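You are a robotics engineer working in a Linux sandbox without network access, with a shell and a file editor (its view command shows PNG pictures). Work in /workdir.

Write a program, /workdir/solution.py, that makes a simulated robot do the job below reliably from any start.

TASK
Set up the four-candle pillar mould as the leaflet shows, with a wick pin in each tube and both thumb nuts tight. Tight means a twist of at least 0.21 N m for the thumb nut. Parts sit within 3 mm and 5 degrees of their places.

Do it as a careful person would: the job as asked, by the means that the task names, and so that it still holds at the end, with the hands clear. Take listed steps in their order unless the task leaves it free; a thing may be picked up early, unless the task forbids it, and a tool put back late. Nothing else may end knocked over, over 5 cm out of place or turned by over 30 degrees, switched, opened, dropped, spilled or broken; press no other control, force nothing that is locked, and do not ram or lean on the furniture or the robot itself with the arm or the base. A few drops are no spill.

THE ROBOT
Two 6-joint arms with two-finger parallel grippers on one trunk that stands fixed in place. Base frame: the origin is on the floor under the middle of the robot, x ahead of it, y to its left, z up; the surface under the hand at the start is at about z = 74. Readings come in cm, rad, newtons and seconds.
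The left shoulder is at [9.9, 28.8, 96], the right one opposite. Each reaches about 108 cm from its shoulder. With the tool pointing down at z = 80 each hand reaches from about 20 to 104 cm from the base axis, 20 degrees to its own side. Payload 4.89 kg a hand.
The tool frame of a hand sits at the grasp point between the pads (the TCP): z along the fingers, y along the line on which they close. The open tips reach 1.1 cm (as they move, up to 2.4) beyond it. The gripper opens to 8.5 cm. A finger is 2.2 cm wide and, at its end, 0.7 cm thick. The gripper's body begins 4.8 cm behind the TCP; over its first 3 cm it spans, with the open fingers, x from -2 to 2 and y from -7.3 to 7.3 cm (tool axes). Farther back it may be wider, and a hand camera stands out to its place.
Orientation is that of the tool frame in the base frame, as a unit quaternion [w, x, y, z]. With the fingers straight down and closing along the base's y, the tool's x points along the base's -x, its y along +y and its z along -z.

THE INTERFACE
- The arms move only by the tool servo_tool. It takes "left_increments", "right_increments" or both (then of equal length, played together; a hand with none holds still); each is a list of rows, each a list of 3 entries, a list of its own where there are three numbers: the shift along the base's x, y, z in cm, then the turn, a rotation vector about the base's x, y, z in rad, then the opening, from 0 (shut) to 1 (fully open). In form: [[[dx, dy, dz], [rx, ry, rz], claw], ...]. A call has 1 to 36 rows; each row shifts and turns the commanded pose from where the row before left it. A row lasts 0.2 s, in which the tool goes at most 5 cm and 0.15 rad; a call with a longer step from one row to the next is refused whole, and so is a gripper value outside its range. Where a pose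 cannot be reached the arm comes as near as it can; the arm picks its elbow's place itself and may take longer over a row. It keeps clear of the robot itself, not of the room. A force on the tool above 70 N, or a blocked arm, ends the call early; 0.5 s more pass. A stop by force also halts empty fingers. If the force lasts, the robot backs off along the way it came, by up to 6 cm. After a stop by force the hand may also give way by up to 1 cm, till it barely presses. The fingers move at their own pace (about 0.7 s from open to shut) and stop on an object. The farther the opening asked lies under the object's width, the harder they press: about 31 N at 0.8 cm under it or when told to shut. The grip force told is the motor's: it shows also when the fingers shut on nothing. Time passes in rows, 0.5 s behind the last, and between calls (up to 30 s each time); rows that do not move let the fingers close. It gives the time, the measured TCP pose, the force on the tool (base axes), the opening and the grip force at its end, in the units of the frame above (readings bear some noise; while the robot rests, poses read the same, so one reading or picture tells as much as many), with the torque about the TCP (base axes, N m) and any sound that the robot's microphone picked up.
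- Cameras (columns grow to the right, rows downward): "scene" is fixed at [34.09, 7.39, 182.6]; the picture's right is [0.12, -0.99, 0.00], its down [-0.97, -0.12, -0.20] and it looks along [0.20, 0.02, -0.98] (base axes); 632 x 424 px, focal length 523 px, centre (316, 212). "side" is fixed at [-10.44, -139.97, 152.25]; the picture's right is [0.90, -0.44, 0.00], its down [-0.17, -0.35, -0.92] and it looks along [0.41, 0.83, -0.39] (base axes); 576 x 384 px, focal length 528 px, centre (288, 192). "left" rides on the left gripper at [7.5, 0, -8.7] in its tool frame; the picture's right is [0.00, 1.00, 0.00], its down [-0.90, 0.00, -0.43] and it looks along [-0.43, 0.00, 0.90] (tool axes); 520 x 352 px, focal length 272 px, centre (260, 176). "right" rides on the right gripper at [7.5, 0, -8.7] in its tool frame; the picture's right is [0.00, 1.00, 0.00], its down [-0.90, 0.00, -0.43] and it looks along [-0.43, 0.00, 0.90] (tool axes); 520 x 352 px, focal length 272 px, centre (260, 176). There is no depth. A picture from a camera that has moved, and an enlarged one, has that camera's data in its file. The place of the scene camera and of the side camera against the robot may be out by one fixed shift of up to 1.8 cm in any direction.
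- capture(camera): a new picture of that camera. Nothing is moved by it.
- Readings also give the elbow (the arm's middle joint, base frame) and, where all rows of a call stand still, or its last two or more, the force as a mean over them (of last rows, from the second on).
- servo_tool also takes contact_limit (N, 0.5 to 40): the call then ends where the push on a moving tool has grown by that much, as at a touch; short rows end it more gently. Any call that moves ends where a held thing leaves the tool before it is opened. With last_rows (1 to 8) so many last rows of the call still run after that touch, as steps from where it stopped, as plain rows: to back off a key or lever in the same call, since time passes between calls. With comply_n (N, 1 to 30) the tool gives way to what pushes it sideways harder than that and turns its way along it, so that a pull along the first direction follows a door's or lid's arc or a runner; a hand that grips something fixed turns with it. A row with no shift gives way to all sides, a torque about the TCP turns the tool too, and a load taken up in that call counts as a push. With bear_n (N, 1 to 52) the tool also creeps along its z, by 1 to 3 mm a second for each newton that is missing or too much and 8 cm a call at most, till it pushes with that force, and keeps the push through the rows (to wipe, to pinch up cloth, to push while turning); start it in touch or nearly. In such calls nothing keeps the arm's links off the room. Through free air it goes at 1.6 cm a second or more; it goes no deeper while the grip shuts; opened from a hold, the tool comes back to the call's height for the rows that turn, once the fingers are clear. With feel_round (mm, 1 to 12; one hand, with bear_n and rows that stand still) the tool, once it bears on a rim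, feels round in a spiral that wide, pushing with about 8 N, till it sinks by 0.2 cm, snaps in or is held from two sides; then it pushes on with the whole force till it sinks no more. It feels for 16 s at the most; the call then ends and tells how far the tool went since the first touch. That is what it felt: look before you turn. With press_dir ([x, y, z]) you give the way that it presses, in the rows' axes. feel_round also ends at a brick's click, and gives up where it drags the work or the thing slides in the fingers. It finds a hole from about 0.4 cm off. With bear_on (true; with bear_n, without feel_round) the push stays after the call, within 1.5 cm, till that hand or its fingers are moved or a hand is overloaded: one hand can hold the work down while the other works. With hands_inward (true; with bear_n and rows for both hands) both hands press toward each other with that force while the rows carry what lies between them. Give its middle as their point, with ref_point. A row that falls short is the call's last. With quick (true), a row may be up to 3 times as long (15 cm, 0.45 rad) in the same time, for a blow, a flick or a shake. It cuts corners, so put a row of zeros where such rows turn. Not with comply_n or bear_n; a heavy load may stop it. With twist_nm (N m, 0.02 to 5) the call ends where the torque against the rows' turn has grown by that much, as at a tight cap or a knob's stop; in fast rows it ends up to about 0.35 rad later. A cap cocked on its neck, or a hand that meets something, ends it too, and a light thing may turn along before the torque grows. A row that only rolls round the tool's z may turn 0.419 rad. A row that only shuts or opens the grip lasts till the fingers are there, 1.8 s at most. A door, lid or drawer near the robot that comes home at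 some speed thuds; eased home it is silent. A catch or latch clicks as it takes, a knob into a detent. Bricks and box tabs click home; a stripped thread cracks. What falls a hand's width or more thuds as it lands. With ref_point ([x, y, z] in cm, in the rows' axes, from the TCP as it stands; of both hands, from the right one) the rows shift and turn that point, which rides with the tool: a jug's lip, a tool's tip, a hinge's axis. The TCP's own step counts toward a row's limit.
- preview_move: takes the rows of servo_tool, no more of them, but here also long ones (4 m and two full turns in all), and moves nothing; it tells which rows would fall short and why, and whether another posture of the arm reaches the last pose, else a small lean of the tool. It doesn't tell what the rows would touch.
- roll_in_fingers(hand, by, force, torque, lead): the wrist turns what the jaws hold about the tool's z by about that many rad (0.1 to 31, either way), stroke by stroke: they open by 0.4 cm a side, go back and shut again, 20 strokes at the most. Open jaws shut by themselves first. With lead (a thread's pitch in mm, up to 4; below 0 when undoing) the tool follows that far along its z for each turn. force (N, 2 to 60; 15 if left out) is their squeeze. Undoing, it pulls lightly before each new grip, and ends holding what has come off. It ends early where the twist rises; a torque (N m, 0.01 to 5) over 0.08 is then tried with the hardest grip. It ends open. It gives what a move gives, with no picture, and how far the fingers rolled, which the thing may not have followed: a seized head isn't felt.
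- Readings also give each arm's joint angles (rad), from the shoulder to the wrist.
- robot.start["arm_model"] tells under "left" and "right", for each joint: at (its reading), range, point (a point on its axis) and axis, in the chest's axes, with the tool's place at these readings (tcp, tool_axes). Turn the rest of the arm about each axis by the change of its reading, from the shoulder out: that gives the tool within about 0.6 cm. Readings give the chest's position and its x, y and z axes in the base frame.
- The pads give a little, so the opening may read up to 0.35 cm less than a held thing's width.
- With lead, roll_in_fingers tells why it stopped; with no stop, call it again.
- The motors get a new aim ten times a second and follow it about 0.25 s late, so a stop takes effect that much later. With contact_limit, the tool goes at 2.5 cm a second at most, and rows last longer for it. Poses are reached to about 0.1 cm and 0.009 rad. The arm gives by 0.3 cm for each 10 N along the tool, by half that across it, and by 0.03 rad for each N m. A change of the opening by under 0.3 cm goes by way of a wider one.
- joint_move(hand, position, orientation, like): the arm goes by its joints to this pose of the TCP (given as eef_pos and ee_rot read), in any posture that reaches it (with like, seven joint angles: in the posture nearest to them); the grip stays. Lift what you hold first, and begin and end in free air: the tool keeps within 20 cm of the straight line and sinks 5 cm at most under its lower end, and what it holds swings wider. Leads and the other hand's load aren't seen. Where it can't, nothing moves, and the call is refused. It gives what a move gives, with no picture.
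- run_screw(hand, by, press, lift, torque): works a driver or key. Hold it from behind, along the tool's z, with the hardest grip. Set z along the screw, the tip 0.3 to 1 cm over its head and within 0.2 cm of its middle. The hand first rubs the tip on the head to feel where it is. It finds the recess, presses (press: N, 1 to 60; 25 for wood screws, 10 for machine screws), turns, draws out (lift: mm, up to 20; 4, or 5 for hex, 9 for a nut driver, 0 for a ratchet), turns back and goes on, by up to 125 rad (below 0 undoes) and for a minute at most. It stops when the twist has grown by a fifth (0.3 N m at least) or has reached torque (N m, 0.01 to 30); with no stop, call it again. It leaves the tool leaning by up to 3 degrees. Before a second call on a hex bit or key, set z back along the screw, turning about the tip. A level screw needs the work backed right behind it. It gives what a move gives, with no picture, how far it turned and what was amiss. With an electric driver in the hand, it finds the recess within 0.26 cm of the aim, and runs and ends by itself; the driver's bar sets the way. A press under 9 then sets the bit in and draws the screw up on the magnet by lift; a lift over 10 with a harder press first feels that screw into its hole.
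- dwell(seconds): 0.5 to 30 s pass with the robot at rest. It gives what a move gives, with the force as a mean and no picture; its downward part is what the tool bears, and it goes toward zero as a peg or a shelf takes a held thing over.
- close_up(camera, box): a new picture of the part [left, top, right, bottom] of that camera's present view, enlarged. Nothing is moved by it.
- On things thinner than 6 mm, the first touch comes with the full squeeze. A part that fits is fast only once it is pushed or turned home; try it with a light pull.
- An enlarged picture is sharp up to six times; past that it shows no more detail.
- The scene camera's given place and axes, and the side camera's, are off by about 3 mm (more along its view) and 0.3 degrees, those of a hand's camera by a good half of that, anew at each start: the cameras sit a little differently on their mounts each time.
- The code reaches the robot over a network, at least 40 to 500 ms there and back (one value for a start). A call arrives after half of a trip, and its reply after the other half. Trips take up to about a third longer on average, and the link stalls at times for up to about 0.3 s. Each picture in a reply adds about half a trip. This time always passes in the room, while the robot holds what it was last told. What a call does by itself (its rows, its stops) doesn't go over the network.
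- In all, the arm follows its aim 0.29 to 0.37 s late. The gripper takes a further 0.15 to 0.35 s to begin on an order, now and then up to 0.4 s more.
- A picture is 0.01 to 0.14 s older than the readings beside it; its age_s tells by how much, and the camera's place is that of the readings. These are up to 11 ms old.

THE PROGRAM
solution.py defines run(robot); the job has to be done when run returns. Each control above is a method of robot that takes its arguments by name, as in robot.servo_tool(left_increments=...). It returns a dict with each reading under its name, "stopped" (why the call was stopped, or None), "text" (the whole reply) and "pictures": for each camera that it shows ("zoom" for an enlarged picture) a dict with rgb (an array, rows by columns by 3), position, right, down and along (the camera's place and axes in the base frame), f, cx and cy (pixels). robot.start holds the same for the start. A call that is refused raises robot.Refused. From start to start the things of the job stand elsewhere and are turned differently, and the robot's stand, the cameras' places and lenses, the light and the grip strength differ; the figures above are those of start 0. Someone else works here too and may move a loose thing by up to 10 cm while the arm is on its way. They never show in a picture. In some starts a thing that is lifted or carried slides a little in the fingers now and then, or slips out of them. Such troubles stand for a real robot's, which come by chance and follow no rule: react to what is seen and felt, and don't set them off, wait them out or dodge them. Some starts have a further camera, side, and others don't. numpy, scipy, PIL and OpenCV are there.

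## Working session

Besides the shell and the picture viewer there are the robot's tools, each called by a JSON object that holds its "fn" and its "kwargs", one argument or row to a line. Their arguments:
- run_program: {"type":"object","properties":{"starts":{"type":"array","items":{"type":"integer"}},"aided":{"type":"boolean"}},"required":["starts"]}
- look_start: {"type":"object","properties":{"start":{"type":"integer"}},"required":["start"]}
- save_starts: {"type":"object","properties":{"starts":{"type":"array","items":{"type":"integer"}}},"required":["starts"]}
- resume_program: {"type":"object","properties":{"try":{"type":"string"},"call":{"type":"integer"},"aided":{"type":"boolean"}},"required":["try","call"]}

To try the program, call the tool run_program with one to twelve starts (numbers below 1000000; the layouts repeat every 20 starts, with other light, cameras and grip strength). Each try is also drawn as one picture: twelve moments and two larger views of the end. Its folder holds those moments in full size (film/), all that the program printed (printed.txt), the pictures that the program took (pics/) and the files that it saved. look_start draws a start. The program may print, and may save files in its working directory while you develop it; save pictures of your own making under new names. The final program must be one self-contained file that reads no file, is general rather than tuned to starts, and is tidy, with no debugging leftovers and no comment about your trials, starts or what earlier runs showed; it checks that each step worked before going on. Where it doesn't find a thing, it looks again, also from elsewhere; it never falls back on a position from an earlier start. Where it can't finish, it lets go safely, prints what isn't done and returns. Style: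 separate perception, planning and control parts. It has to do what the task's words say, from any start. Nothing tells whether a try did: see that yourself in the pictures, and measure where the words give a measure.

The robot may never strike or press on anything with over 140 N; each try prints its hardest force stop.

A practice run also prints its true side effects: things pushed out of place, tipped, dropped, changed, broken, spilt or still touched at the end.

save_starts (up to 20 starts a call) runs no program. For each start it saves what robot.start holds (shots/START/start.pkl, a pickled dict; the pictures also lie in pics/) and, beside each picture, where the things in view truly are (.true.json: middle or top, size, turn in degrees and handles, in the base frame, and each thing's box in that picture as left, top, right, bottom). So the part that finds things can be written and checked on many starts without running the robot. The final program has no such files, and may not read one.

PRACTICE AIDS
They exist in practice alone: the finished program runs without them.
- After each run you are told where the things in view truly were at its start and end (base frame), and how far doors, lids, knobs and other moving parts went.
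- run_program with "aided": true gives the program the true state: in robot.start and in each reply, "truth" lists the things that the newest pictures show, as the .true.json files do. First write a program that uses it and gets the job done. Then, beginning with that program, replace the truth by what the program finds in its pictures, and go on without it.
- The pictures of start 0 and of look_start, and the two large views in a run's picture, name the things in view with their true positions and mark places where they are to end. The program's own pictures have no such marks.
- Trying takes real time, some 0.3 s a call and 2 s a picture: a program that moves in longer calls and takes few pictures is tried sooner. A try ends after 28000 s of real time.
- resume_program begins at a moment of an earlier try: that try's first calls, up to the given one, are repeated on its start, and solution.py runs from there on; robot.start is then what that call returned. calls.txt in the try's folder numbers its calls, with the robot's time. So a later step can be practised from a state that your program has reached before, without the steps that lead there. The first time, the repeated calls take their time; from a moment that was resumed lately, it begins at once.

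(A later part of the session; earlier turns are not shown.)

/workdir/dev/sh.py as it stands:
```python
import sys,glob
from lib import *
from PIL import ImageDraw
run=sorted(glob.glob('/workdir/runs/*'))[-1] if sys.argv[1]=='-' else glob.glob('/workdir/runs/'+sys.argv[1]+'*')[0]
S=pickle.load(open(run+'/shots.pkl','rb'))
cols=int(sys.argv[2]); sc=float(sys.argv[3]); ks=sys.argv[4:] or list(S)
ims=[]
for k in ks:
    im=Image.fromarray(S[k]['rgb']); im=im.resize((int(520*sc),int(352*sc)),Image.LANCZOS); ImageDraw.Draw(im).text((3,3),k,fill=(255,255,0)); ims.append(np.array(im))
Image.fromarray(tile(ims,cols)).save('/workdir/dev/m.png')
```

```bash
cd /workdir/dev; python3 - <<'E'
import pickle,glob
for r in sorted(glob.glob('../runs/0*/shots.pkl')): print(r[8:11],list(pickle.load(open(r,'rb')))[:14])
E
python3 sh.py 011 3 1 seal1_look seal1_grip seal1_over seal1_held seal1_done seal2_held; cp m.png m2.png
```

```text
005 [('right', {'position': array([ 56.01,  -0.42, 105.28]), 'right': array([-0.001 ,  1.    ,  0.0011]), 'down': array([9.031e-01, 5.000e-04, 4.294e-01]), 'along': array([ 0.4294,  0.0014, -0.9031]), 'f': 271.7, 'cx': 260.0, 'cy': 176.0, 'age_s': 0.04, 'rgb': array([[[ 86, 109,  94],
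        [ 86, 108,  93],
        [ 87, 109,  93],
        ...,
        [ 80,  97,  84],
        [ 79,  97,  84],
        [ 79,  99,  86]],

       [[ 87, 109,  94],
        [ 86, 107,  92],
        [ 86, 107,  92],
        ...,
        [ 80,  97,  84],
        [ 80,  99,  85],
        [ 79,  98,  84]],

       [[ 87, 108,  94],
        [ 88, 108,  94],
        [ 87, 108,  94],
        ...,
        [ 79,  96,  83],
        [ 79,  97,  84],
        [ 79,  97,  84]],

       ...,

       [[ 13,  12,  13],
        [ 21,  20,  20],
        [ 27,  26,  27],
        ...,
        [ 23,  23,  25],
        [ 23,  23,  26],
        [ 23,  23,  26]],

       [[ 23,  21,  22],
        [ 33,  32,  32],
        [ 33,  32,  33],
        ...,
        [ 23,  23,  25],
        [ 22,  22,  24],
        [ 23,  23,  26]],

       [[ 37,  35,  35],
        [ 38,  37,  37],
        [ 36,  36,  36],
        ...,
        [ 22,  23,  24],
        [ 23,  23,  25],
        [ 24,  23,  26]]], shape=(352, 520, 3), dtype=uint8)}, {'stopped': None, 'text': "t: 7.3\nleft_eef_pos: [54.91, 49.91, 109.91]\nleft_ee_rot: [0.0, 0.0, 1.0, 0.0]\nleft_ft_force: [0.1, 0.4, -0.6]\nleft_wrist_torque: [-0.01, -0.01, -0.02]\nleft_finger_gap: 8.5\nleft_grasp_force: 0.1\nleft_joint angles: [-0.435, -0.03, 0.0, 1.712, 1.682, 1.571, -0.435]\nleft_elbow: [5.11, 41.01, 138.66]\nright_eef_pos: [63.57, -0.52, 96.5]\nright_ee_rot: [0.0, 0.0, 1.0, 0.0]\nright_ft_force: [-0.9, 0.7, 1.0]\nright_wrist_torque: [0.02, -0.03, 0.02]\nright_finger_gap: 8.51\nright_grasp_force: 0.0\nright_joint angles: [0.435, 0.55, 0.0, 1.318, 1.869, 1.571, 0.435]\nright_elbow: [26.16, -32.12, 132.21]\nright joints allow a turn about the tool's z of: [2.618, -3.491]\nchest position: [-0.0, 0.0, 96.01]\nchest axes: [[1.0, 0.0, 0.0], [0.0, 1.0, 0.0], [0.0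, 0.0, 1.0]]", 't': 7.3, 'left_eef_pos': [54.91, 49.91, 109.91], 'left_ee_rot': [0.0, 0.0, 1.0, 0.0], 'left_ft_force': [0.1, 0.4, -0.6], 'left_wrist_torque': [-0.01, -0.01, -0.02], 'left_finger_gap': 8.5, 'left_grasp_force': 0.1, 'left_joint angles': [-0.435, -0.03, 0.0, 1.712, 1.682, 1.571, -0.435], 'left_elbow': [5.11, 41.01, 138.66], 'right_eef_pos': [63.57, -0.52, 96.5], 'right_ee_rot': [0.0, 0.0, 1.0, 0.0], 'right_ft_force': [-0.9, 0.7, 1.0], 'right_wrist_torque': [0.02, -0.03, 0.02], 'right_finger_gap': 8.51, 'right_grasp_force': 0.0, 'right_joint angles': [0.435, 0.55, 0.0, 1.318, 1.869, 1.571, 0.435], 'right_elbow': [26.16, -32.12, 132.21], "right joints allow a turn about the tool's z of": [2.618, -3.491], 'chest position': [-0.0, 0.0, 96.01], 'chest axes': [[1.0, 0.0, 0.0], [0.0, 1.0, 0.0], [0.0, 0.0, 1.0]], 'truth': [{'name': 'wick pin', 'centre': [63.0, 27.5, 80.6], 'size': [2.2, 2.2, 13.2], 'yaw': -103.0, 'tilt': 0, 'foot_top_z': [74.0, 87.2]}, {'name': 'mould seal', 'centre': [70.5, 28.9, 75.0], 'size': [4.4, 4.4, 2.0], 'yaw': -76.0, 'tilt': 0, 'foot_top_z': [74.0, 76.0]}, {'name': 'mould tube', 'centre': [86.9, -6.7, 78.5], 'size': [4.0, 4.0, 9.0], 'yaw': 79.0, 'tilt': 0, 'foot_top_z': [74.0, 83.0]}, {'name': 'wick pin', 'centre': [62.1, 23.0, 80.6], 'size': [2.2, 2.2, 13.2], 'yaw': -114.0, 'tilt': 0, 'foot_top_z': [74.0, 87.2]}, {'name': 'mould seal', 'centre': [80.7, 42.6, 75.0], 'size': [4.4, 4.4, 2.0], 'yaw': -114.0, 'tilt': 0, 'foot_top_z': [74.0, 76.0]}, {'name': 'mould tube', 'centre': [79.3, -28.3, 78.5], 'size': [4.0, 4.0, 9.0], 'yaw': -111.0, 'tilt': 0, 'foot_top_z': [74.0, 83.0]}, {'name': 'wick pin', 'centre': [62.4, 18.5, 80.6], 'size': [2.2, 2.2, 13.2], 'yaw': -70.0, 'tilt': 0, 'foot_top_z': [74.0, 87.2]}, {'name': 'mould seal', 'centre': [79.9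, 24.1, 75.0], 'size': [4.4, 4.4, 2.0], 'yaw': -29.0, 'tilt': 0, 'foot_top_z': [74.0, 76.0]}, {'name': 'mould tube', 'centre': [56.9, -16.4, 78.5], 'size': [4.0, 4.0, 9.0], 'yaw': 148.0, 'tilt': 0, 'foot_top_z': [74.0, 83.0]}, {'name': 'wick pin', 'centre': [59.0, 5.0, 80.6], 'size': [2.2, 2.2, 13.2], 'yaw': -113.0, 'tilt': 0, 'foot_top_z': [74.0, 87.2]}, {'name': 'mould seal', 'centre': [54.9, -5.8, 75.0], 'size': [4.4, 4.4, 2.0], 'yaw': 118.0, 'tilt': 0, 'foot_top_z': [74.0, 76.0]}, {'name': 'mould tube', 'centre': [68.7, -31.9, 78.5], 'size': [4.0, 4.0, 9.0], 'yaw': 37.0, 'tilt': 0, 'foot_top_z': [74.0, 83.0]}, {'name': 'pouring trough', 'centre': [78.4, 0.7, 75.1], 'size': [28.6, 5.4, 2.2], 'yaw': -85.0, 'tilt': 0, 'foot_top_z': [74.0, 76.2]}, {'name': 'spacer sleeve', 'centre': [52.2, 15.3, 75.0], 'size': [1.9, 1.9, 2.0], 'yaw': 158.0, 'tilt': 0, 'foot_top_z': [74.0, 76.0]}, {'name': 'spacer sleeve', 'centre': [65.5, -20.6, 75.0], 'size': [1.9, 1.9, 2.0], 'yaw': -56.0, 'tilt': 0, 'foot_top_z': [74.0, 76.0]}, {'name': 'thumb nut', 'centre': [48.2, -29.9, 74.8], 'size': [3.0, 3.0, 1.6], 'yaw': 82.0, 'tilt': 0, 'foot_top_z': [74.0, 75.6]}]}), ('right', {'position': array([ 62.06, -10.81, 105.22]), 'right': array([-0.869 ,  0.4949,  0.0039]), 'down': array([0.4496, 0.7861, 0.4242]), 'along': array([ 0.2068,  0.3704, -0.9055]), 'f': 271.7, 'cx': 260.0, 'cy': 176.0, 'age_s': 0.036, 'rgb': array([[[ 76,  93,  80],
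        [ 76,  93,  78],
        [ 74,  90,  75],
        ...,
        [236, 225, 216],
        [236, 226, 217],
        [236, 225, 217]],

       [[ 75,  92,  79],
        [ 73,  90,  76],
        [ 72,  88,  74],
        ...,
        [237, 227, 218],
        [236, 226, 217],
        [236, 226, 216]],

       [[ 73,  90,  76],
        [ 73,  89,  76],
        [ 73,  88,  75],
        ...,
        [237, 227, 218],
        [237, 227, 217],
        [239, 230, 219]],

       ...,

       [[ 10,  10,  11],
        [ 14,  13,  15],
        [ 19,  18,  19],
        ...,
        [ 17,  16,  17],
        [ 16,  15,  17],
        [ 17,  16,  17]],

       [[ 14,  14,  16],
        [ 20,  20,  21],
        [ 24,  23,  24],
        ...,
        [ 16,  15,  16],
        [ 16,  15,  17],
        [ 17,  17,  18]],

       [[ 19,  18,  20],
        [ 23,  22,  23],
        [ 25,  24,  25],
        ...,
        [ 16,  14,  16],
        [ 17,  16,  18],
        [ 17,  16,  17]]], shape=(352, 520, 3), dtype=uint8)}, {'stopped': None, 'text': "t: 13.4\nleft_eef_pos: [54.9, 49.91, 109.92]\nleft_ee_rot: [0.0, 0.0, 1.0, 0.0]\nleft_ft_force: [-0.4, 0.1, -0.4]\nleft_wrist_torque: [-0.02, 0.01, -0.01]\nleft_finger_gap: 8.5\nleft_grasp_force: 0.0\nleft_joint angles: [-0.435, -0.03, 0.0, 1.712, 1.682, 1.571, -0.435]\nleft_elbow: [5.11, 41.01, 138.66]\nright_eef_pos: [65.72, -4.4, 96.39]\nright_ee_rot: [-0.003, -0.502, 0.865, -0.001]\nright_ft_force: [-0.7, -0.4, -0.2]\nright_wrist_torque: [-0.02, -0.04, 0.0]\nright_finger_gap: 8.51\nright_grasp_force: 0.1\nright_joint angles: [0.372, 0.546, 0.0, 1.326, 1.866, 1.574, -0.679]\nright_elbow: [26.31, -33.09, 132.54]\nright joints allow a turn about the tool's z of: [3.665, -2.269]\nchest position: [-0.0, 0.0, 96.01]\nchest axes: [[1.0, 0.0, 0.0], [0.0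, 1.0, 0.0], [0.0, 0.0, 1.0]]", 't': 13.4, 'left_eef_pos': [54.9, 49.91, 109.92], 'left_ee_rot': [0.0, 0.0, 1.0, 0.0], 'left_ft_force': [-0.4, 0.1, -0.4], 'left_wrist_torque': [-0.02, 0.01, -0.01], 'left_finger_gap': 8.5, 'left_grasp_force': 0.0, 'left_joint angles': [-0.435, -0.03, 0.0, 1.712, 1.682, 1.571, -0.435], 'left_elbow': [5.11, 41.01, 138.66], 'right_eef_pos': [65.72, -4.4, 96.39], 'right_ee_rot': [-0.003, -0.502, 0.865, -0.001], 'right_ft_force': [-0.7, -0.4, -0.2], 'right_wrist_torque': [-0.02, -0.04, 0.0], 'right_finger_gap': 8.51, 'right_grasp_force': 0.1, 'right_joint angles': [0.372, 0.546, 0.0, 1.326, 1.866, 1.574, -0.679], 'right_elbow': [26.31, -33.09, 132.54], "right joints allow a turn about the tool's z of": [3.665, -2.269], 'chest position': [-0.0, 0.0, 96.01], 'chest axes': [[1.0, 0.0, 0.0], [0.0, 1.0, 0.0], [0.0, 0.0, 1.0]], 'truth': [{'name': 'wick pin', 'centre': [63.0, 27.5, 80.6], 'size': [2.2, 2.2, 13.2], 'yaw': -103.0, 'tilt': 0, 'foot_top_z': [74.0, 87.2]}, {'name': 'mould seal', 'centre': [70.5, 28.9, 75.0], 'size': [4.4, 4.4, 2.0], 'yaw': -76.0, 'tilt': 0, 'foot_top_z': [74.0, 76.0]}, {'name': 'mould tube', 'centre': [86.9, -6.7, 78.5], 'size': [4.0, 4.0, 9.0], 'yaw': 79.0, 'tilt': 0, 'foot_top_z': [74.0, 83.0]}, {'name': 'wick pin', 'centre': [62.1, 23.0, 80.6], 'size': [2.2, 2.2, 13.2], 'yaw': -114.0, 'tilt': 0, 'foot_top_z': [74.0, 87.2]}, {'name': 'mould seal', 'centre': [80.7, 42.6, 75.0], 'size': [4.4, 4.4, 2.0], 'yaw': -114.0, 'tilt': 0, 'foot_top_z': [74.0, 76.0]}, {'name': 'mould tube', 'centre': [79.3, -28.3, 78.5], 'size': [4.0, 4.0, 9.0], 'yaw': -111.0, 'tilt': 0, 'foot_top_z': [74.0, 83.0]}, {'name': 'wick pin', 'centre': [62.4, 18.5, 80.6], 'size': [2.2, 2.2, 13.2], 'yaw': -70.0, 'tilt': 0, 'foot_top_z': [74.0, 87.2]}, {'name':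 'mould seal', 'centre': [79.9, 24.1, 75.0], 'size': [4.4, 4.4, 2.0], 'yaw': -29.0, 'tilt': 0, 'foot_top_z': [74.0, 76.0]}, {'name': 'mould tube', 'centre': [56.9, -16.4, 78.5], 'size': [4.0, 4.0, 9.0], 'yaw': 148.0, 'tilt': 0, 'foot_top_z': [74.0, 83.0]}, {'name': 'wick pin', 'centre': [59.0, 5.0, 80.6], 'size': [2.2, 2.2, 13.2], 'yaw': -113.0, 'tilt': 0, 'foot_top_z': [74.0, 87.2]}, {'name': 'mould seal', 'centre': [54.9, -5.8, 75.0], 'size': [4.4, 4.4, 2.0], 'yaw': 118.0, 'tilt': 0, 'foot_top_z': [74.0, 76.0]}, {'name': 'mould tube', 'centre': [68.7, -31.9, 78.5], 'size': [4.0, 4.0, 9.0], 'yaw': 37.0, 'tilt': 0, 'foot_top_z': [74.0, 83.0]}, {'name': 'pouring trough', 'centre': [78.4, 0.7, 75.1], 'size': [28.6, 5.4, 2.2], 'yaw': -85.0, 'tilt': 0, 'foot_top_z': [74.0, 76.2]}, {'name': 'spacer sleeve', 'centre': [52.2, 15.3, 75.0], 'size': [1.9, 1.9, 2.0], 'yaw': 158.0, 'tilt': 0, 'foot_top_z': [74.0, 76.0]}, {'name': 'spacer sleeve', 'centre': [65.5, -20.6, 75.0], 'size': [1.9, 1.9, 2.0], 'yaw': -56.0, 'tilt': 0, 'foot_top_z': [74.0, 76.0]}, {'name': 'thumb nut', 'centre': [48.2, -29.9, 74.8], 'size': [3.0, 3.0, 1.6], 'yaw': 82.0, 'tilt': 0, 'foot_top_z': [74.0, 75.6]}]}), ('right', {'position': array([ 61.93,   9.98, 105.31]), 'right': array([0.8659, 0.5002, 0.0033]), 'down': array([ 0.4514, -0.7842,  0.4257]), 'along': array([ 0.2155, -0.3672, -0.9048]), 'f': 271.7, 'cx': 260.0, 'cy': 176.0, 'age_s': 0.021, 'rgb': array([[[255, 254, 246],
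        [254, 253, 244],
        [254, 253, 244],
        ...,
        [135,  50,  41],
        [140,  51,  41],
        [142,  52,  41]],

       [[255, 255, 245],
        [254, 254, 245],
        [255, 253, 245],
        ...,
        [135,  50,  41],
        [140,  51,  41],
        [142,  52,  42]],

       [[255, 255, 246],
        [255, 254, 245],
        [255, 253, 244],
        ...,
        [137,  50,  42],
        [141,  52,  43],
        [140,  51,  41]],

       ...,

       [[ 14,  15,  15],
        [ 17,  18,  17],
        [ 21,  20,  20],
        ...,
        [ 20,  20,  21],
        [ 20,  20,  21],
        [ 21,  20,  22]],

       [[ 20,  20,  20],
        [ 27,  27,  27],
        [ 28,  27,  27],
        ...,
        [ 20,  20,  21],
        [ 21,  21,  22],
        [ 23,  22,  23]],

       [[ 30,  30,  30],
        [ 30,  31,  31],
        [ 31,  30,  31],
        ...,
        [ 20,  20,  22],
        [ 21,  21,  22],
        [ 22,  22,  23]]], shape=(352, 520, 3), dtype=uint8)}, {'stopped': None, 'text': "t: 20.9\nleft_eef_pos: [54.91, 49.91, 109.91]\nleft_ee_rot: [0.0, 0.0, 1.0, 0.0]\nleft_ft_force: [0.7, 0.8, -0.4]\nleft_wrist_torque: [0.02, 0.02, 0.03]\nleft_finger_gap: 8.5\nleft_grasp_force: 0.1\nleft_joint angles: [-0.435, -0.03, 0.0, 1.712, 1.682, 1.571, -0.435]\nleft_elbow: [5.11, 41.01, 138.66]\nright_eef_pos: [65.7, 3.46, 96.55]\nright_ee_rot: [-0.001, 0.501, 0.866, 0.002]\nright_ft_force: [0.4, -0.1, 0.4]\nright_wrist_torque: [0.02, -0.03, -0.01]\nright_finger_gap: 8.51\nright_grasp_force: 0.0\nright_joint angles: [0.469, 0.648, 0.0, 1.159, 1.81, 1.567, 1.518]\nright_elbow: [28.38, -29.82, 129.92]\nright joints allow a turn about the tool's z of: [1.396, -4.538]\nchest position: [-0.0, 0.0, 96.01]\nchest axes: [[1.0, 0.0, 0.0], [0.0, 1.0, 0.0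], [0.0, 0.0, 1.0]]", 't': 20.9, 'left_eef_pos': [54.91, 49.91, 109.91], 'left_ee_rot': [0.0, 0.0, 1.0, 0.0], 'left_ft_force': [0.7, 0.8, -0.4], 'left_wrist_torque': [0.02, 0.02, 0.03], 'left_finger_gap': 8.5, 'left_grasp_force': 0.1, 'left_joint angles': [-0.435, -0.03, 0.0, 1.712, 1.682, 1.571, -0.435], 'left_elbow': [5.11, 41.01, 138.66], 'right_eef_pos': [65.7, 3.46, 96.55], 'right_ee_rot': [-0.001, 0.501, 0.866, 0.002], 'right_ft_force': [0.4, -0.1, 0.4], 'right_wrist_torque': [0.02, -0.03, -0.01], 'right_finger_gap': 8.51, 'right_grasp_force': 0.0, 'right_joint angles': [0.469, 0.648, 0.0, 1.159, 1.81, 1.567, 1.518], 'right_elbow': [28.38, -29.82, 129.92], "right joints allow a turn about the tool's z of": [1.396, -4.538], 'chest position': [-0.0, 0.0, 96.01], 'chest axes': [[1.0, 0.0, 0.0], [0.0, 1.0, 0.0], [0.0, 0.0, 1.0]], 'truth': [{'name': 'wick pin', 'centre': [63.0, 27.5, 80.6], 'size': [2.2, 2.2, 13.2], 'yaw': -103.0, 'tilt': 0, 'foot_top_z': [74.0, 87.2]}, {'name': 'mould seal', 'centre': [70.5, 28.9, 75.0], 'size': [4.4, 4.4, 2.0], 'yaw': -76.0, 'tilt': 0, 'foot_top_z': [74.0, 76.0]}, {'name': 'mould tube', 'centre': [86.9, -6.7, 78.5], 'size': [4.0, 4.0, 9.0], 'yaw': 79.0, 'tilt': 0, 'foot_top_z': [74.0, 83.0]}, {'name': 'wick pin', 'centre': [62.1, 23.0, 80.6], 'size': [2.2, 2.2, 13.2], 'yaw': -114.0, 'tilt': 0, 'foot_top_z': [74.0, 87.2]}, {'name': 'mould seal', 'centre': [80.7, 42.6, 75.0], 'size': [4.4, 4.4, 2.0], 'yaw': -114.0, 'tilt': 0, 'foot_top_z': [74.0, 76.0]}, {'name': 'mould tube', 'centre': [79.3, -28.3, 78.5], 'size': [4.0, 4.0, 9.0], 'yaw': -111.0, 'tilt': 0, 'foot_top_z': [74.0, 83.0]}, {'name': 'wick pin', 'centre': [62.4, 18.5, 80.6], 'size': [2.2, 2.2, 13.2], 'yaw': -70.0, 'tilt': 0, 'foot_top_z': [74.0, 87.2]}, {'name': 'mould seal',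 'centre': [79.9, 24.1, 75.0], 'size': [4.4, 4.4, 2.0], 'yaw': -29.0, 'tilt': 0, 'foot_top_z': [74.0, 76.0]}, {'name': 'mould tube', 'centre': [56.9, -16.4, 78.5], 'size': [4.0, 4.0, 9.0], 'yaw': 148.0, 'tilt': 0, 'foot_top_z': [74.0, 83.0]}, {'name': 'wick pin', 'centre': [59.0, 5.0, 80.6], 'size': [2.2, 2.2, 13.2], 'yaw': -113.0, 'tilt': 0, 'foot_top_z': [74.0, 87.2]}, {'name': 'mould seal', 'centre': [54.9, -5.8, 75.0], 'size': [4.4, 4.4, 2.0], 'yaw': 118.0, 'tilt': 0, 'foot_top_z': [74.0, 76.0]}, {'name': 'mould tube', 'centre': [68.7, -31.9, 78.5], 'size': [4.0, 4.0, 9.0], 'yaw': 37.0, 'tilt': 0, 'foot_top_z': [74.0, 83.0]}, {'name': 'pouring trough', 'centre': [78.4, 0.7, 75.1], 'size': [28.6, 5.4, 2.2], 'yaw': -85.0, 'tilt': 0, 'foot_top_z': [74.0, 76.2]}, {'name': 'spacer sleeve', 'centre': [52.2, 15.3, 75.0], 'size': [1.9, 1.9, 2.0], 'yaw': 158.0, 'tilt': 0, 'foot_top_z': [74.0, 76.0]}, {'name': 'spacer sleeve', 'centre': [65.5, -20.6, 75.0], 'size': [1.9, 1.9, 2.0], 'yaw': -56.0, 'tilt': 0, 'foot_top_z': [74.0, 76.0]}, {'name': 'thumb nut', 'centre': [48.2, -29.9, 74.8], 'size': [3.0, 3.0, 1.6], 'yaw': 82.0, 'tilt': 0, 'foot_top_z': [74.0, 75.6]}]}), ('right', {'position': array([ 47.96,  -0.42, 101.68]), 'right': array([-1.0e-04,  1.0e+00, -1.8e-03]), 'down': array([0.7027, 0.0013, 0.7115]), 'along': array([ 0.7115, -0.0012, -0.7027]), 'f': 271.7, 'cx': 260.0, 'cy': 176.0, 'age_s': 0.05, 'rgb': array([[[ 86, 107,  94],
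< truncated lines 146-289 >
...68.38, -2.65, 98.99]\nright_ee_rot: [0.056, 0.764, -0.64, 0.067]\nright_ft_force: [-0.4, -0.2, 0.1]\nright_wrist_torque: [-0.01, 0.01, 0.0]\nright_finger_gap: 8.51\nright_grasp_force: 0.1\nright_joint angles: [0.436, 0.646, 0.0, 1.096, 1.698, 1.738, -1.309]\nright_elbow: [29.07, -30.5, 129.99]\nright joints allow a turn about the tool's z of: [4.363, -1.745]\nchest position: [-0.0, 0.0, 96.01]\nchest axes: [[1.0, 0.0, 0.0], [0.0, 1.0, 0.0], [0.0, 0.0, 1.0]]", 't': 40.0, 'left_eef_pos': [54.9, 49.91, 109.92], 'left_ee_rot': [0.0, 0.0, 1.0, 0.0], 'left_ft_force': [-0.2, -0.5, 0.0], 'left_wrist_torque': [-0.02, -0.01, -0.01], 'left_finger_gap': 8.5, 'left_grasp_force': 0.0, 'left_joint angles': [-0.435, -0.03, 0.0, 1.712, 1.682, 1.571, -0.435], 'left_elbow': [5.11, 41.01, 138.66], 'right_eef_pos': [68.38, -2.65, 98.99], 'right_ee_rot': [0.056, 0.764, -0.64, 0.067], 'right_ft_force': [-0.4, -0.2, 0.1], 'right_wrist_torque': [-0.01, 0.01, 0.0], 'right_finger_gap': 8.51, 'right_grasp_force': 0.1, 'right_joint angles': [0.436, 0.646, 0.0, 1.096, 1.698, 1.738, -1.309], 'right_elbow': [29.07, -30.5, 129.99], "right joints allow a turn about the tool's z of": [4.363, -1.745], 'chest position': [-0.0, 0.0, 96.01], 'chest axes': [[1.0, 0.0, 0.0], [0.0, 1.0, 0.0], [0.0, 0.0, 1.0]], 'truth': [{'name': 'wick pin', 'centre': [63.0, 27.5, 80.6], 'size': [2.2, 2.2, 13.2], 'yaw': -103.0, 'tilt': 0, 'foot_top_z': [74.0, 87.2]}, {'name': 'mould seal', 'centre': [70.5, 28.9, 75.0], 'size': [4.4, 4.4, 2.0], 'yaw': -76.0, 'tilt': 0, 'foot_top_z': [74.0, 76.0]}, {'name': 'mould tube', 'centre': [86.9, -6.7, 78.5], 'size': [4.0, 4.0, 9.0], 'yaw': 79.0, 'tilt': 0, 'foot_top_z': [74.0, 83.0]}, {'name': 'wick pin', 'centre': [62.1, 23.0, 80.6], 'size': [2.2, 2.2, 13.2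], 'yaw': -114.0, 'tilt': 0, 'foot_top_z': [74.0, 87.2]}, {'name': 'mould seal', 'centre': [80.7, 42.6, 75.0], 'size': [4.4, 4.4, 2.0], 'yaw': -114.0, 'tilt': 0, 'foot_top_z': [74.0, 76.0]}, {'name': 'mould tube', 'centre': [79.3, -28.3, 78.5], 'size': [4.0, 4.0, 9.0], 'yaw': -111.0, 'tilt': 0, 'foot_top_z': [74.0, 83.0]}, {'name': 'wick pin', 'centre': [62.4, 18.5, 80.6], 'size': [2.2, 2.2, 13.2], 'yaw': -70.0, 'tilt': 0, 'foot_top_z': [74.0, 87.2]}, {'name': 'mould seal', 'centre': [79.9, 24.1, 75.0], 'size': [4.4, 4.4, 2.0], 'yaw': -29.0, 'tilt': 0, 'foot_top_z': [74.0, 76.0]}, {'name': 'mould tube', 'centre': [56.9, -16.4, 78.5], 'size': [4.0, 4.0, 9.0], 'yaw': 148.0, 'tilt': 0, 'foot_top_z': [74.0, 83.0]}, {'name': 'wick pin', 'centre': [59.0, 5.0, 80.6], 'size': [2.2, 2.2, 13.2], 'yaw': -113.0, 'tilt': 0, 'foot_top_z': [74.0, 87.2]}, {'name': 'mould seal', 'centre': [54.9, -5.8, 75.0], 'size': [4.4, 4.4, 2.0], 'yaw': 118.0, 'tilt': 0, 'foot_top_z': [74.0, 76.0]}, {'name': 'mould tube', 'centre': [68.7, -31.9, 78.5], 'size': [4.0, 4.0, 9.0], 'yaw': 37.0, 'tilt': 0, 'foot_top_z': [74.0, 83.0]}, {'name': 'pouring trough', 'centre': [78.4, 0.7, 75.1], 'size': [28.6, 5.4, 2.2], 'yaw': -85.0, 'tilt': 0, 'foot_top_z': [74.0, 76.2]}, {'name': 'spacer sleeve', 'centre': [52.2, 15.3, 75.0], 'size': [1.9, 1.9, 2.0], 'yaw': 158.0, 'tilt': 0, 'foot_top_z': [74.0, 76.0]}, {'name': 'spacer sleeve', 'centre': [65.5, -20.6, 75.0], 'size': [1.9, 1.9, 2.0], 'yaw': -56.0, 'tilt': 0, 'foot_top_z': [74.0, 76.0]}, {'name': 'thumb nut', 'centre': [48.2, -29.9, 74.8], 'size': [3.0, 3.0, 1.6], 'yaw': 82.0, 'tilt': 0, 'foot_top_z': [74.0, 75.6]}]}), ('right', {'position': array([ 73.74,   2.32, 108.94]), 'right': array([ 0.3328, -0.943 ,  0.0023]), 'down': array([-0.9098, -0.3204,  0.264 ]),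 'along': array([-0.2482, -0.0899, -0.9645]), 'f': 271.7, 'cx': 260.0, 'cy': 176.0, 'age_s': 0.049, 'rgb': array([[[66, 81, 66],
        [67, 80, 67],
        [67, 81, 68],
        ...,
        [72, 90, 76],
        [70, 89, 74],
        [68, 87, 72]],

       [[63, 79, 65],
        [67, 81, 69],
        [65, 79, 67],
        ...,
        [71, 87, 74],
        [70, 87, 74],
        [71, 88, 75]],

       [[64, 79, 67],
        [65, 79, 67],
        [65, 78, 66],
        ...,
        [70, 87, 74],
        [70, 87, 75],
        [69, 86, 74]],

       ...,

       [[20, 20, 22],
        [20, 19, 21],
        [26, 24, 26],
        ...,
        [12, 11, 12],
        [13, 12, 12],
        [13, 12, 12]],

       [[33, 33, 35],
        [33, 32, 34],
        [34, 32, 34],
        ...,
        [12, 12, 12],
        [13, 12, 12],
        [14, 13, 13]],

       [[35, 35, 38],
        [35, 34, 37],
        [34, 33, 35],
        ...,
        [12, 12, 13],
        [13, 12, 14],
        [13, 12, 13]]], shape=(352, 520, 3), dtype=uint8)}, {'stopped': None, 'text': "t: 47.1\nleft_eef_pos: [54.91, 49.91, 109.91]\nleft_ee_rot: [0.0, 0.0, 1.0, 0.0]\nleft_ft_force: [-0.2, -0.5, -0.5]\nleft_wrist_torque: [-0.03, -0.02, -0.04]\nleft_finger_gap: 8.5\nleft_grasp_force: 0.2\nleft_joint angles: [-0.435, -0.03, 0.0, 1.712, 1.682, 1.571, -0.435]\nleft_elbow: [5.11, 41.01, 138.66]\nright_eef_pos: [68.27, 0.3, 99.02]\nright_ee_rot: [-0.013, 0.982, 0.168, 0.088]\nright_ft_force: [-0.7, -0.8, 0.0]\nright_wrist_torque: [-0.01, 0.04, 0.01]\nright_finger_gap: 8.51\nright_grasp_force: 0.0\nright_joint angles: [0.424, 0.555, 0.0, 1.3, 2.033, 1.59, -3.058]\nright_elbow: [26.21, -32.12, 131.76]\nright hand out of reach, approached as far as the arm can: row 1 (row 1: joint 6 at its end (1 is at the shoulder); short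 by 0.1 cm and 0.122 rad)\nright joints allow a turn about the tool's z of: [6.109, 0.0]\nchest position: [-0.0, 0.0, 96.01]\nchest axes: [[1.0, 0.0, 0.0], [0.0, 1.0, 0.0], [0.0, 0.0, 1.0]]", 't': 47.1, 'left_eef_pos': [54.91, 49.91, 109.91], 'left_ee_rot': [0.0, 0.0, 1.0, 0.0], 'left_ft_force': [-0.2, -0.5, -0.5], 'left_wrist_torque': [-0.03, -0.02, -0.04], 'left_finger_gap': 8.5, 'left_grasp_force': 0.2, 'left_joint angles': [-0.435, -0.03, 0.0, 1.712, 1.682, 1.571, -0.435], 'left_elbow': [5.11, 41.01, 138.66], 'right_eef_pos': [68.27, 0.3, 99.02], 'right_ee_rot': [-0.013, 0.982, 0.168, 0.088], 'right_ft_force': [-0.7, -0.8, 0.0], 'right_wrist_torque': [-0.01, 0.04, 0.01], 'right_finger_gap': 8.51, 'right_grasp_force': 0.0, 'right_joint angles': [0.424, 0.555, 0.0, 1.3, 2.033, 1.59, -3.058], 'right_elbow': [26.21, -32.12, 131.76], 'right hand out of reach, approached as far as the arm can': 'row 1 (row 1: joint 6 at its end (1 is at the shoulder); short by 0.1 cm and 0.122 rad)', "right joints allow a turn about the tool's z of": [6.109, 0.0], 'chest position': [-0.0, 0.0, 96.01], 'chest axes': [[1.0, 0.0, 0.0], [0.0, 1.0, 0.0], [0.0, 0.0, 1.0]], 'truth': [{'name': 'wick pin', 'centre': [63.0, 27.5, 80.6], 'size': [2.2, 2.2, 13.2], 'yaw': -103.0, 'tilt': 0, 'foot_top_z': [74.0, 87.2]}, {'name': 'mould seal', 'centre': [70.5, 28.9, 75.0], 'size': [4.4, 4.4, 2.0], 'yaw': -76.0, 'tilt': 0, 'foot_top_z': [74.0, 76.0]}, {'name': 'mould tube', 'centre': [86.9, -6.7, 78.5], 'size': [4.0, 4.0, 9.0], 'yaw': 79.0, 'tilt': 0, 'foot_top_z': [74.0, 83.0]}, {'name': 'wick pin', 'centre': [62.1, 23.0, 80.6], 'size': [2.2, 2.2, 13.2], 'yaw': -114.0, 'tilt': 0, 'foot_top_z': [74.0, 87.2]}, {'name': 'mould seal', 'centre': [80.7, 42.6, 75.0], 'size': [4.4, 4.4, 2.0], 'yaw': -114.0, 'tilt':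 0, 'foot_top_z': [74.0, 76.0]}, {'name': 'mould tube', 'centre': [79.3, -28.3, 78.5], 'size': [4.0, 4.0, 9.0], 'yaw': -111.0, 'tilt': 0, 'foot_top_z': [74.0, 83.0]}, {'name': 'wick pin', 'centre': [62.4, 18.5, 80.6], 'size': [2.2, 2.2, 13.2], 'yaw': -70.0, 'tilt': 0, 'foot_top_z': [74.0, 87.2]}, {'name': 'mould seal', 'centre': [79.9, 24.1, 75.0], 'size': [4.4, 4.4, 2.0], 'yaw': -29.0, 'tilt': 0, 'foot_top_z': [74.0, 76.0]}, {'name': 'mould tube', 'centre': [56.9, -16.4, 78.5], 'size': [4.0, 4.0, 9.0], 'yaw': 148.0, 'tilt': 0, 'foot_top_z': [74.0, 83.0]}, {'name': 'wick pin', 'centre': [59.0, 5.0, 80.6], 'size': [2.2, 2.2, 13.2], 'yaw': -113.0, 'tilt': 0, 'foot_top_z': [74.0, 87.2]}, {'name': 'mould seal', 'centre': [54.9, -5.8, 75.0], 'size': [4.4, 4.4, 2.0], 'yaw': 118.0, 'tilt': 0, 'foot_top_z': [74.0, 76.0]}, {'name': 'mould tube', 'centre': [68.7, -31.9, 78.5], 'size': [4.0, 4.0, 9.0], 'yaw': 37.0, 'tilt': 0, 'foot_top_z': [74.0, 83.0]}, {'name': 'pouring trough', 'centre': [78.4, 0.7, 75.1], 'size': [28.6, 5.4, 2.2], 'yaw': -85.0, 'tilt': 0, 'foot_top_z': [74.0, 76.2]}, {'name': 'spacer sleeve', 'centre': [52.2, 15.3, 75.0], 'size': [1.9, 1.9, 2.0], 'yaw': 158.0, 'tilt': 0, 'foot_top_z': [74.0, 76.0]}, {'name': 'spacer sleeve', 'centre': [65.5, -20.6, 75.0], 'size': [1.9, 1.9, 2.0], 'yaw': -56.0, 'tilt': 0, 'foot_top_z': [74.0, 76.0]}, {'name': 'thumb nut', 'centre': [48.2, -29.9, 74.8], 'size': [3.0, 3.0, 1.6], 'yaw': 82.0, 'tilt': 0, 'foot_top_z': [74.0, 75.6]}]}), ('right', {'position': array([ 46.61, -12.81,  99.74]), 'right': array([-5.022e-01,  8.647e-01,  6.000e-04]), 'down': array([0.4878, 0.2827, 0.8259]), 'along': array([ 0.714 ,  0.4151, -0.5637]), 'f': 271.7, 'cx': 260.0, 'cy': 176.0, 'age_s': 0.023, 'rgb': array([[[ 81,  98,  85],
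        [ 81,  98,  85],
        [ 81,  98,  86],
        ...,
        [157, 154, 157],
        [160, 156, 159],
        [159, 154, 158]],

       [[ 81,  98,  85],
        [ 81,  98,  85],
        [ 81,  98,  86],
        ...,
        [158, 155, 157],
        [159, 155, 158],
        [158, 155, 158]],

       [[ 80,  98,  85],
        [ 81,  99,  86],
        [ 80,  98,  85],
        ...,
        [159, 155, 158],
        [159, 156, 159],
        [157, 154, 158]],

       ...,

       [[ 17,  16,  15],
        [ 16,  15,  15],
        [ 19,  18,  17],
        ...,
        [ 18,  16,  17],
        [ 17,  16,  17],
        [ 17,  16,  16]],

       [[ 28,  27,  26],
        [ 27,  25,  24],
        [ 26,  25,  23],
        ...,
        [ 18,  18,  18],
        [ 17,  17,  16],
        [ 18,  18,  17]],

       [[ 30,  30,  28],
        [ 29,  29,  26],
        [ 29,  27,  25],
        ...,
        [ 19,  19,  19],
        [ 17,  18,  17],
        [ 18,  19,  18]]], shape=(352, 520, 3), dtype=uint8)}, {'stopped': None, 'text': "t: 56.0\nleft_eef_pos: [54.9, 49.91, 109.92]\nleft_ee_rot: [0.0, 0.0, 1.0, 0.0]\nleft_ft_force: [-0.7, 0.0, -0.1]\nleft_wrist_torque: [-0.02, -0.01, -0.04]\nleft_finger_gap: 8.5\nleft_grasp_force: 0.0\nleft_joint angles: [-0.435, -0.03, 0.0, 1.712, 1.682, 1.571, -0.435]\nleft_elbow: [5.11, 41.01, 138.66]\nright_eef_pos: [56.04, -7.43, 95.97]\nright_ee_rot: [0.251, -0.251, 0.932, 0.068]\nright_ft_force: [0.6, -0.9, -0.9]\nright_wrist_torque: [0.01, 0.0, 0.0]\nright_finger_gap: 8.51\nright_grasp_force: 0.1\nright_joint angles: [0.346, 0.202, 0.0, 2.084, 2.806, 1.482, -0.155]\nright_elbow: [13.64, -38.33, 137.62]\nright joints allow a turn about the tool's z of: [3.142, -2.793]\nchest position: [-0.0, 0.0, 96.01]\nchest axes: [[1.0, 0.0, 0.0], [0.0, 1.0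, 0.0], [0.0, 0.0, 1.0]]", 't': 56.0, 'left_eef_pos': [54.9, 49.91, 109.92], 'left_ee_rot': [0.0, 0.0, 1.0, 0.0], 'left_ft_force': [-0.7, 0.0, -0.1], 'left_wrist_torque': [-0.02, -0.01, -0.04], 'left_finger_gap': 8.5, 'left_grasp_force': 0.0, 'left_joint angles': [-0.435, -0.03, 0.0, 1.712, 1.682, 1.571, -0.435], 'left_elbow': [5.11, 41.01, 138.66], 'right_eef_pos': [56.04, -7.43, 95.97], 'right_ee_rot': [0.251, -0.251, 0.932, 0.068], 'right_ft_force': [0.6, -0.9, -0.9], 'right_wrist_torque': [0.01, 0.0, 0.0], 'right_finger_gap': 8.51, 'right_grasp_force': 0.1, 'right_joint angles': [0.346, 0.202, 0.0, 2.084, 2.806, 1.482, -0.155], 'right_elbow': [13.64, -38.33, 137.62], "right joints allow a turn about the tool's z of": [3.142, -2.793], 'chest position': [-0.0, 0.0, 96.01], 'chest axes': [[1.0, 0.0, 0.0], [0.0, 1.0, 0.0], [0.0, 0.0, 1.0]], 'truth': [{'name': 'wick pin', 'centre': [63.0, 27.5, 80.6], 'size': [2.2, 2.2, 13.2], 'yaw': -103.0, 'tilt': 0, 'foot_top_z': [74.0, 87.2]}, {'name': 'mould seal', 'centre': [70.5, 28.9, 75.0], 'size': [4.4, 4.4, 2.0], 'yaw': -76.0, 'tilt': 0, 'foot_top_z': [74.0, 76.0]}, {'name': 'mould tube', 'centre': [86.9, -6.7, 78.5], 'size': [4.0, 4.0, 9.0], 'yaw': 79.0, 'tilt': 0, 'foot_top_z': [74.0, 83.0]}, {'name': 'wick pin', 'centre': [62.1, 23.0, 80.6], 'size': [2.2, 2.2, 13.2], 'yaw': -114.0, 'tilt': 0, 'foot_top_z': [74.0, 87.2]}, {'name': 'mould seal', 'centre': [80.7, 42.6, 75.0], 'size': [4.4, 4.4, 2.0], 'yaw': -114.0, 'tilt': 0, 'foot_top_z': [74.0, 76.0]}, {'name': 'mould tube', 'centre': [79.3, -28.3, 78.5], 'size': [4.0, 4.0, 9.0], 'yaw': -111.0, 'tilt': 0, 'foot_top_z': [74.0, 83.0]}, {'name': 'wick pin', 'centre': [62.4, 18.5, 80.6], 'size': [2.2, 2.2, 13.2], 'yaw': -70.0, 'tilt': 0, 'foot_top_z': [74.0, 87.2]}, {'name': 'mould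 seal', 'centre': [79.9, 24.1, 75.0], 'size': [4.4, 4.4, 2.0], 'yaw': -29.0, 'tilt': 0, 'foot_top_z': [74.0, 76.0]}, {'name': 'mould tube', 'centre': [56.9, -16.4, 78.5], 'size': [4.0, 4.0, 9.0], 'yaw': 148.0, 'tilt': 0, 'foot_top_z': [74.0, 83.0]}, {'name': 'wick pin', 'centre': [59.0, 5.0, 80.6], 'size': [2.2, 2.2, 13.2], 'yaw': -113.0, 'tilt': 0, 'foot_top_z': [74.0, 87.2]}, {'name': 'mould seal', 'centre': [54.9, -5.8, 75.0], 'size': [4.4, 4.4, 2.0], 'yaw': 118.0, 'tilt': 0, 'foot_top_z': [74.0, 76.0]}, {'name': 'mould tube', 'centre': [68.7, -31.9, 78.5], 'size': [4.0, 4.0, 9.0], 'yaw': 37.0, 'tilt': 0, 'foot_top_z': [74.0, 83.0]}, {'name': 'pouring trough', 'centre': [78.4, 0.7, 75.1], 'size': [28.6, 5.4, 2.2], 'yaw': -85.0, 'tilt': 0, 'foot_top_z': [74.0, 76.2]}, {'name': 'spacer sleeve', 'centre': [52.2, 15.3, 75.0], 'size': [1.9, 1.9, 2.0], 'yaw': 158.0, 'tilt': 0, 'foot_top_z': [74.0, 76.0]}, {'name': 'spacer sleeve', 'centre': [65.5, -20.6, 75.0], 'size': [1.9, 1.9, 2.0], 'yaw': -56.0, 'tilt': 0, 'foot_top_z': [74.0, 76.0]}, {'name': 'thumb nut', 'centre': [48.2, -29.9, 74.8], 'size': [3.0, 3.0, 1.6], 'yaw': 82.0, 'tilt': 0, 'foot_top_z': [74.0, 75.6]}]})]
006 ['base0', 'stud0-1', 'stud01', 'base1', 'tr1', 'rec1', 'base2', 'base3', 'base4', 'stud4-1', 'stud41', 'tr4', 'rec4', 'base5']
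007 ['g_side', 'g_1', 'g_0.6', 'g_0.3', 'g_0.05', 'g_all', 'g_side2', 'seal_held', 'seal_under', 'seal_under2', 'trough_held', 'tr_under', 'tr_under2', 'tr_under3']
008 ['pin0', 'pin0b', 'pin1', 'pin1b', 'pin2', 'pin2b', 'pin3', 'pin3b', 'seal0', 'seal0b', 'seal1', 'seal1b']
010 ['pin0_look', 'pin0_grip', 'pin0_over', 'pin0_held', 'pin1_look', 'pin1_grip', 'pin1_over', 'pin1_held', 'pin2_look', 'pin2_grip', 'pin2_over', 'pin2_held', 'pin3_look', 'pin3_grip']
011 ['seal0_over', 'seal0_held', 'seal0_done', 'seal1_look', 'seal1_grip', 'seal1_over', 'seal1_held', 'seal1_done', 'seal2_look', 'seal2_grip', 'seal2_over', 'seal2_held', 'seal2_done', 'seal3_look']
```

View /workdir/dev/m2.png

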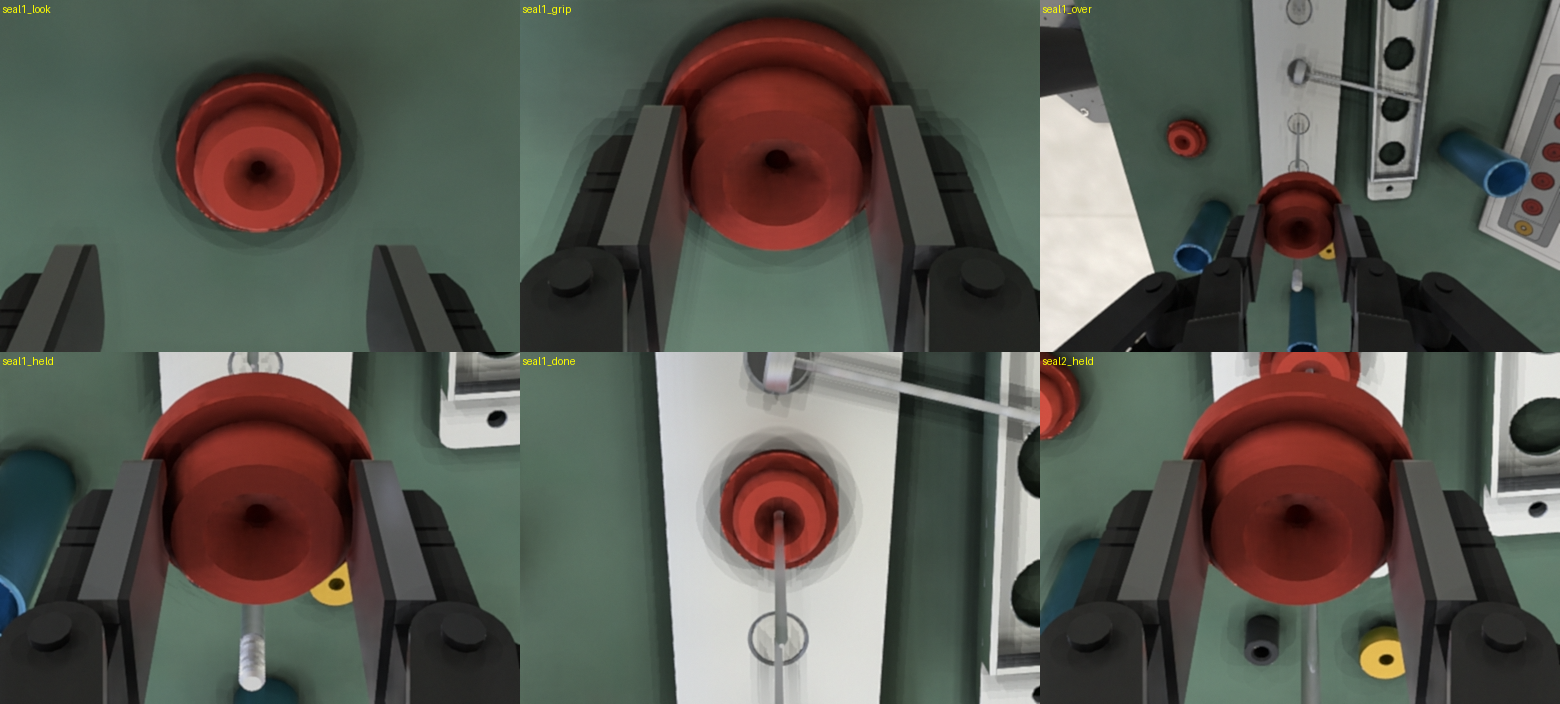

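```bash
cd /workdir/dev; python3 sh.py 010 3 0.8 pin1_grip pin1_over pin1_held pin2_grip pin2_over pin2_held
```

```text
(no output)
```

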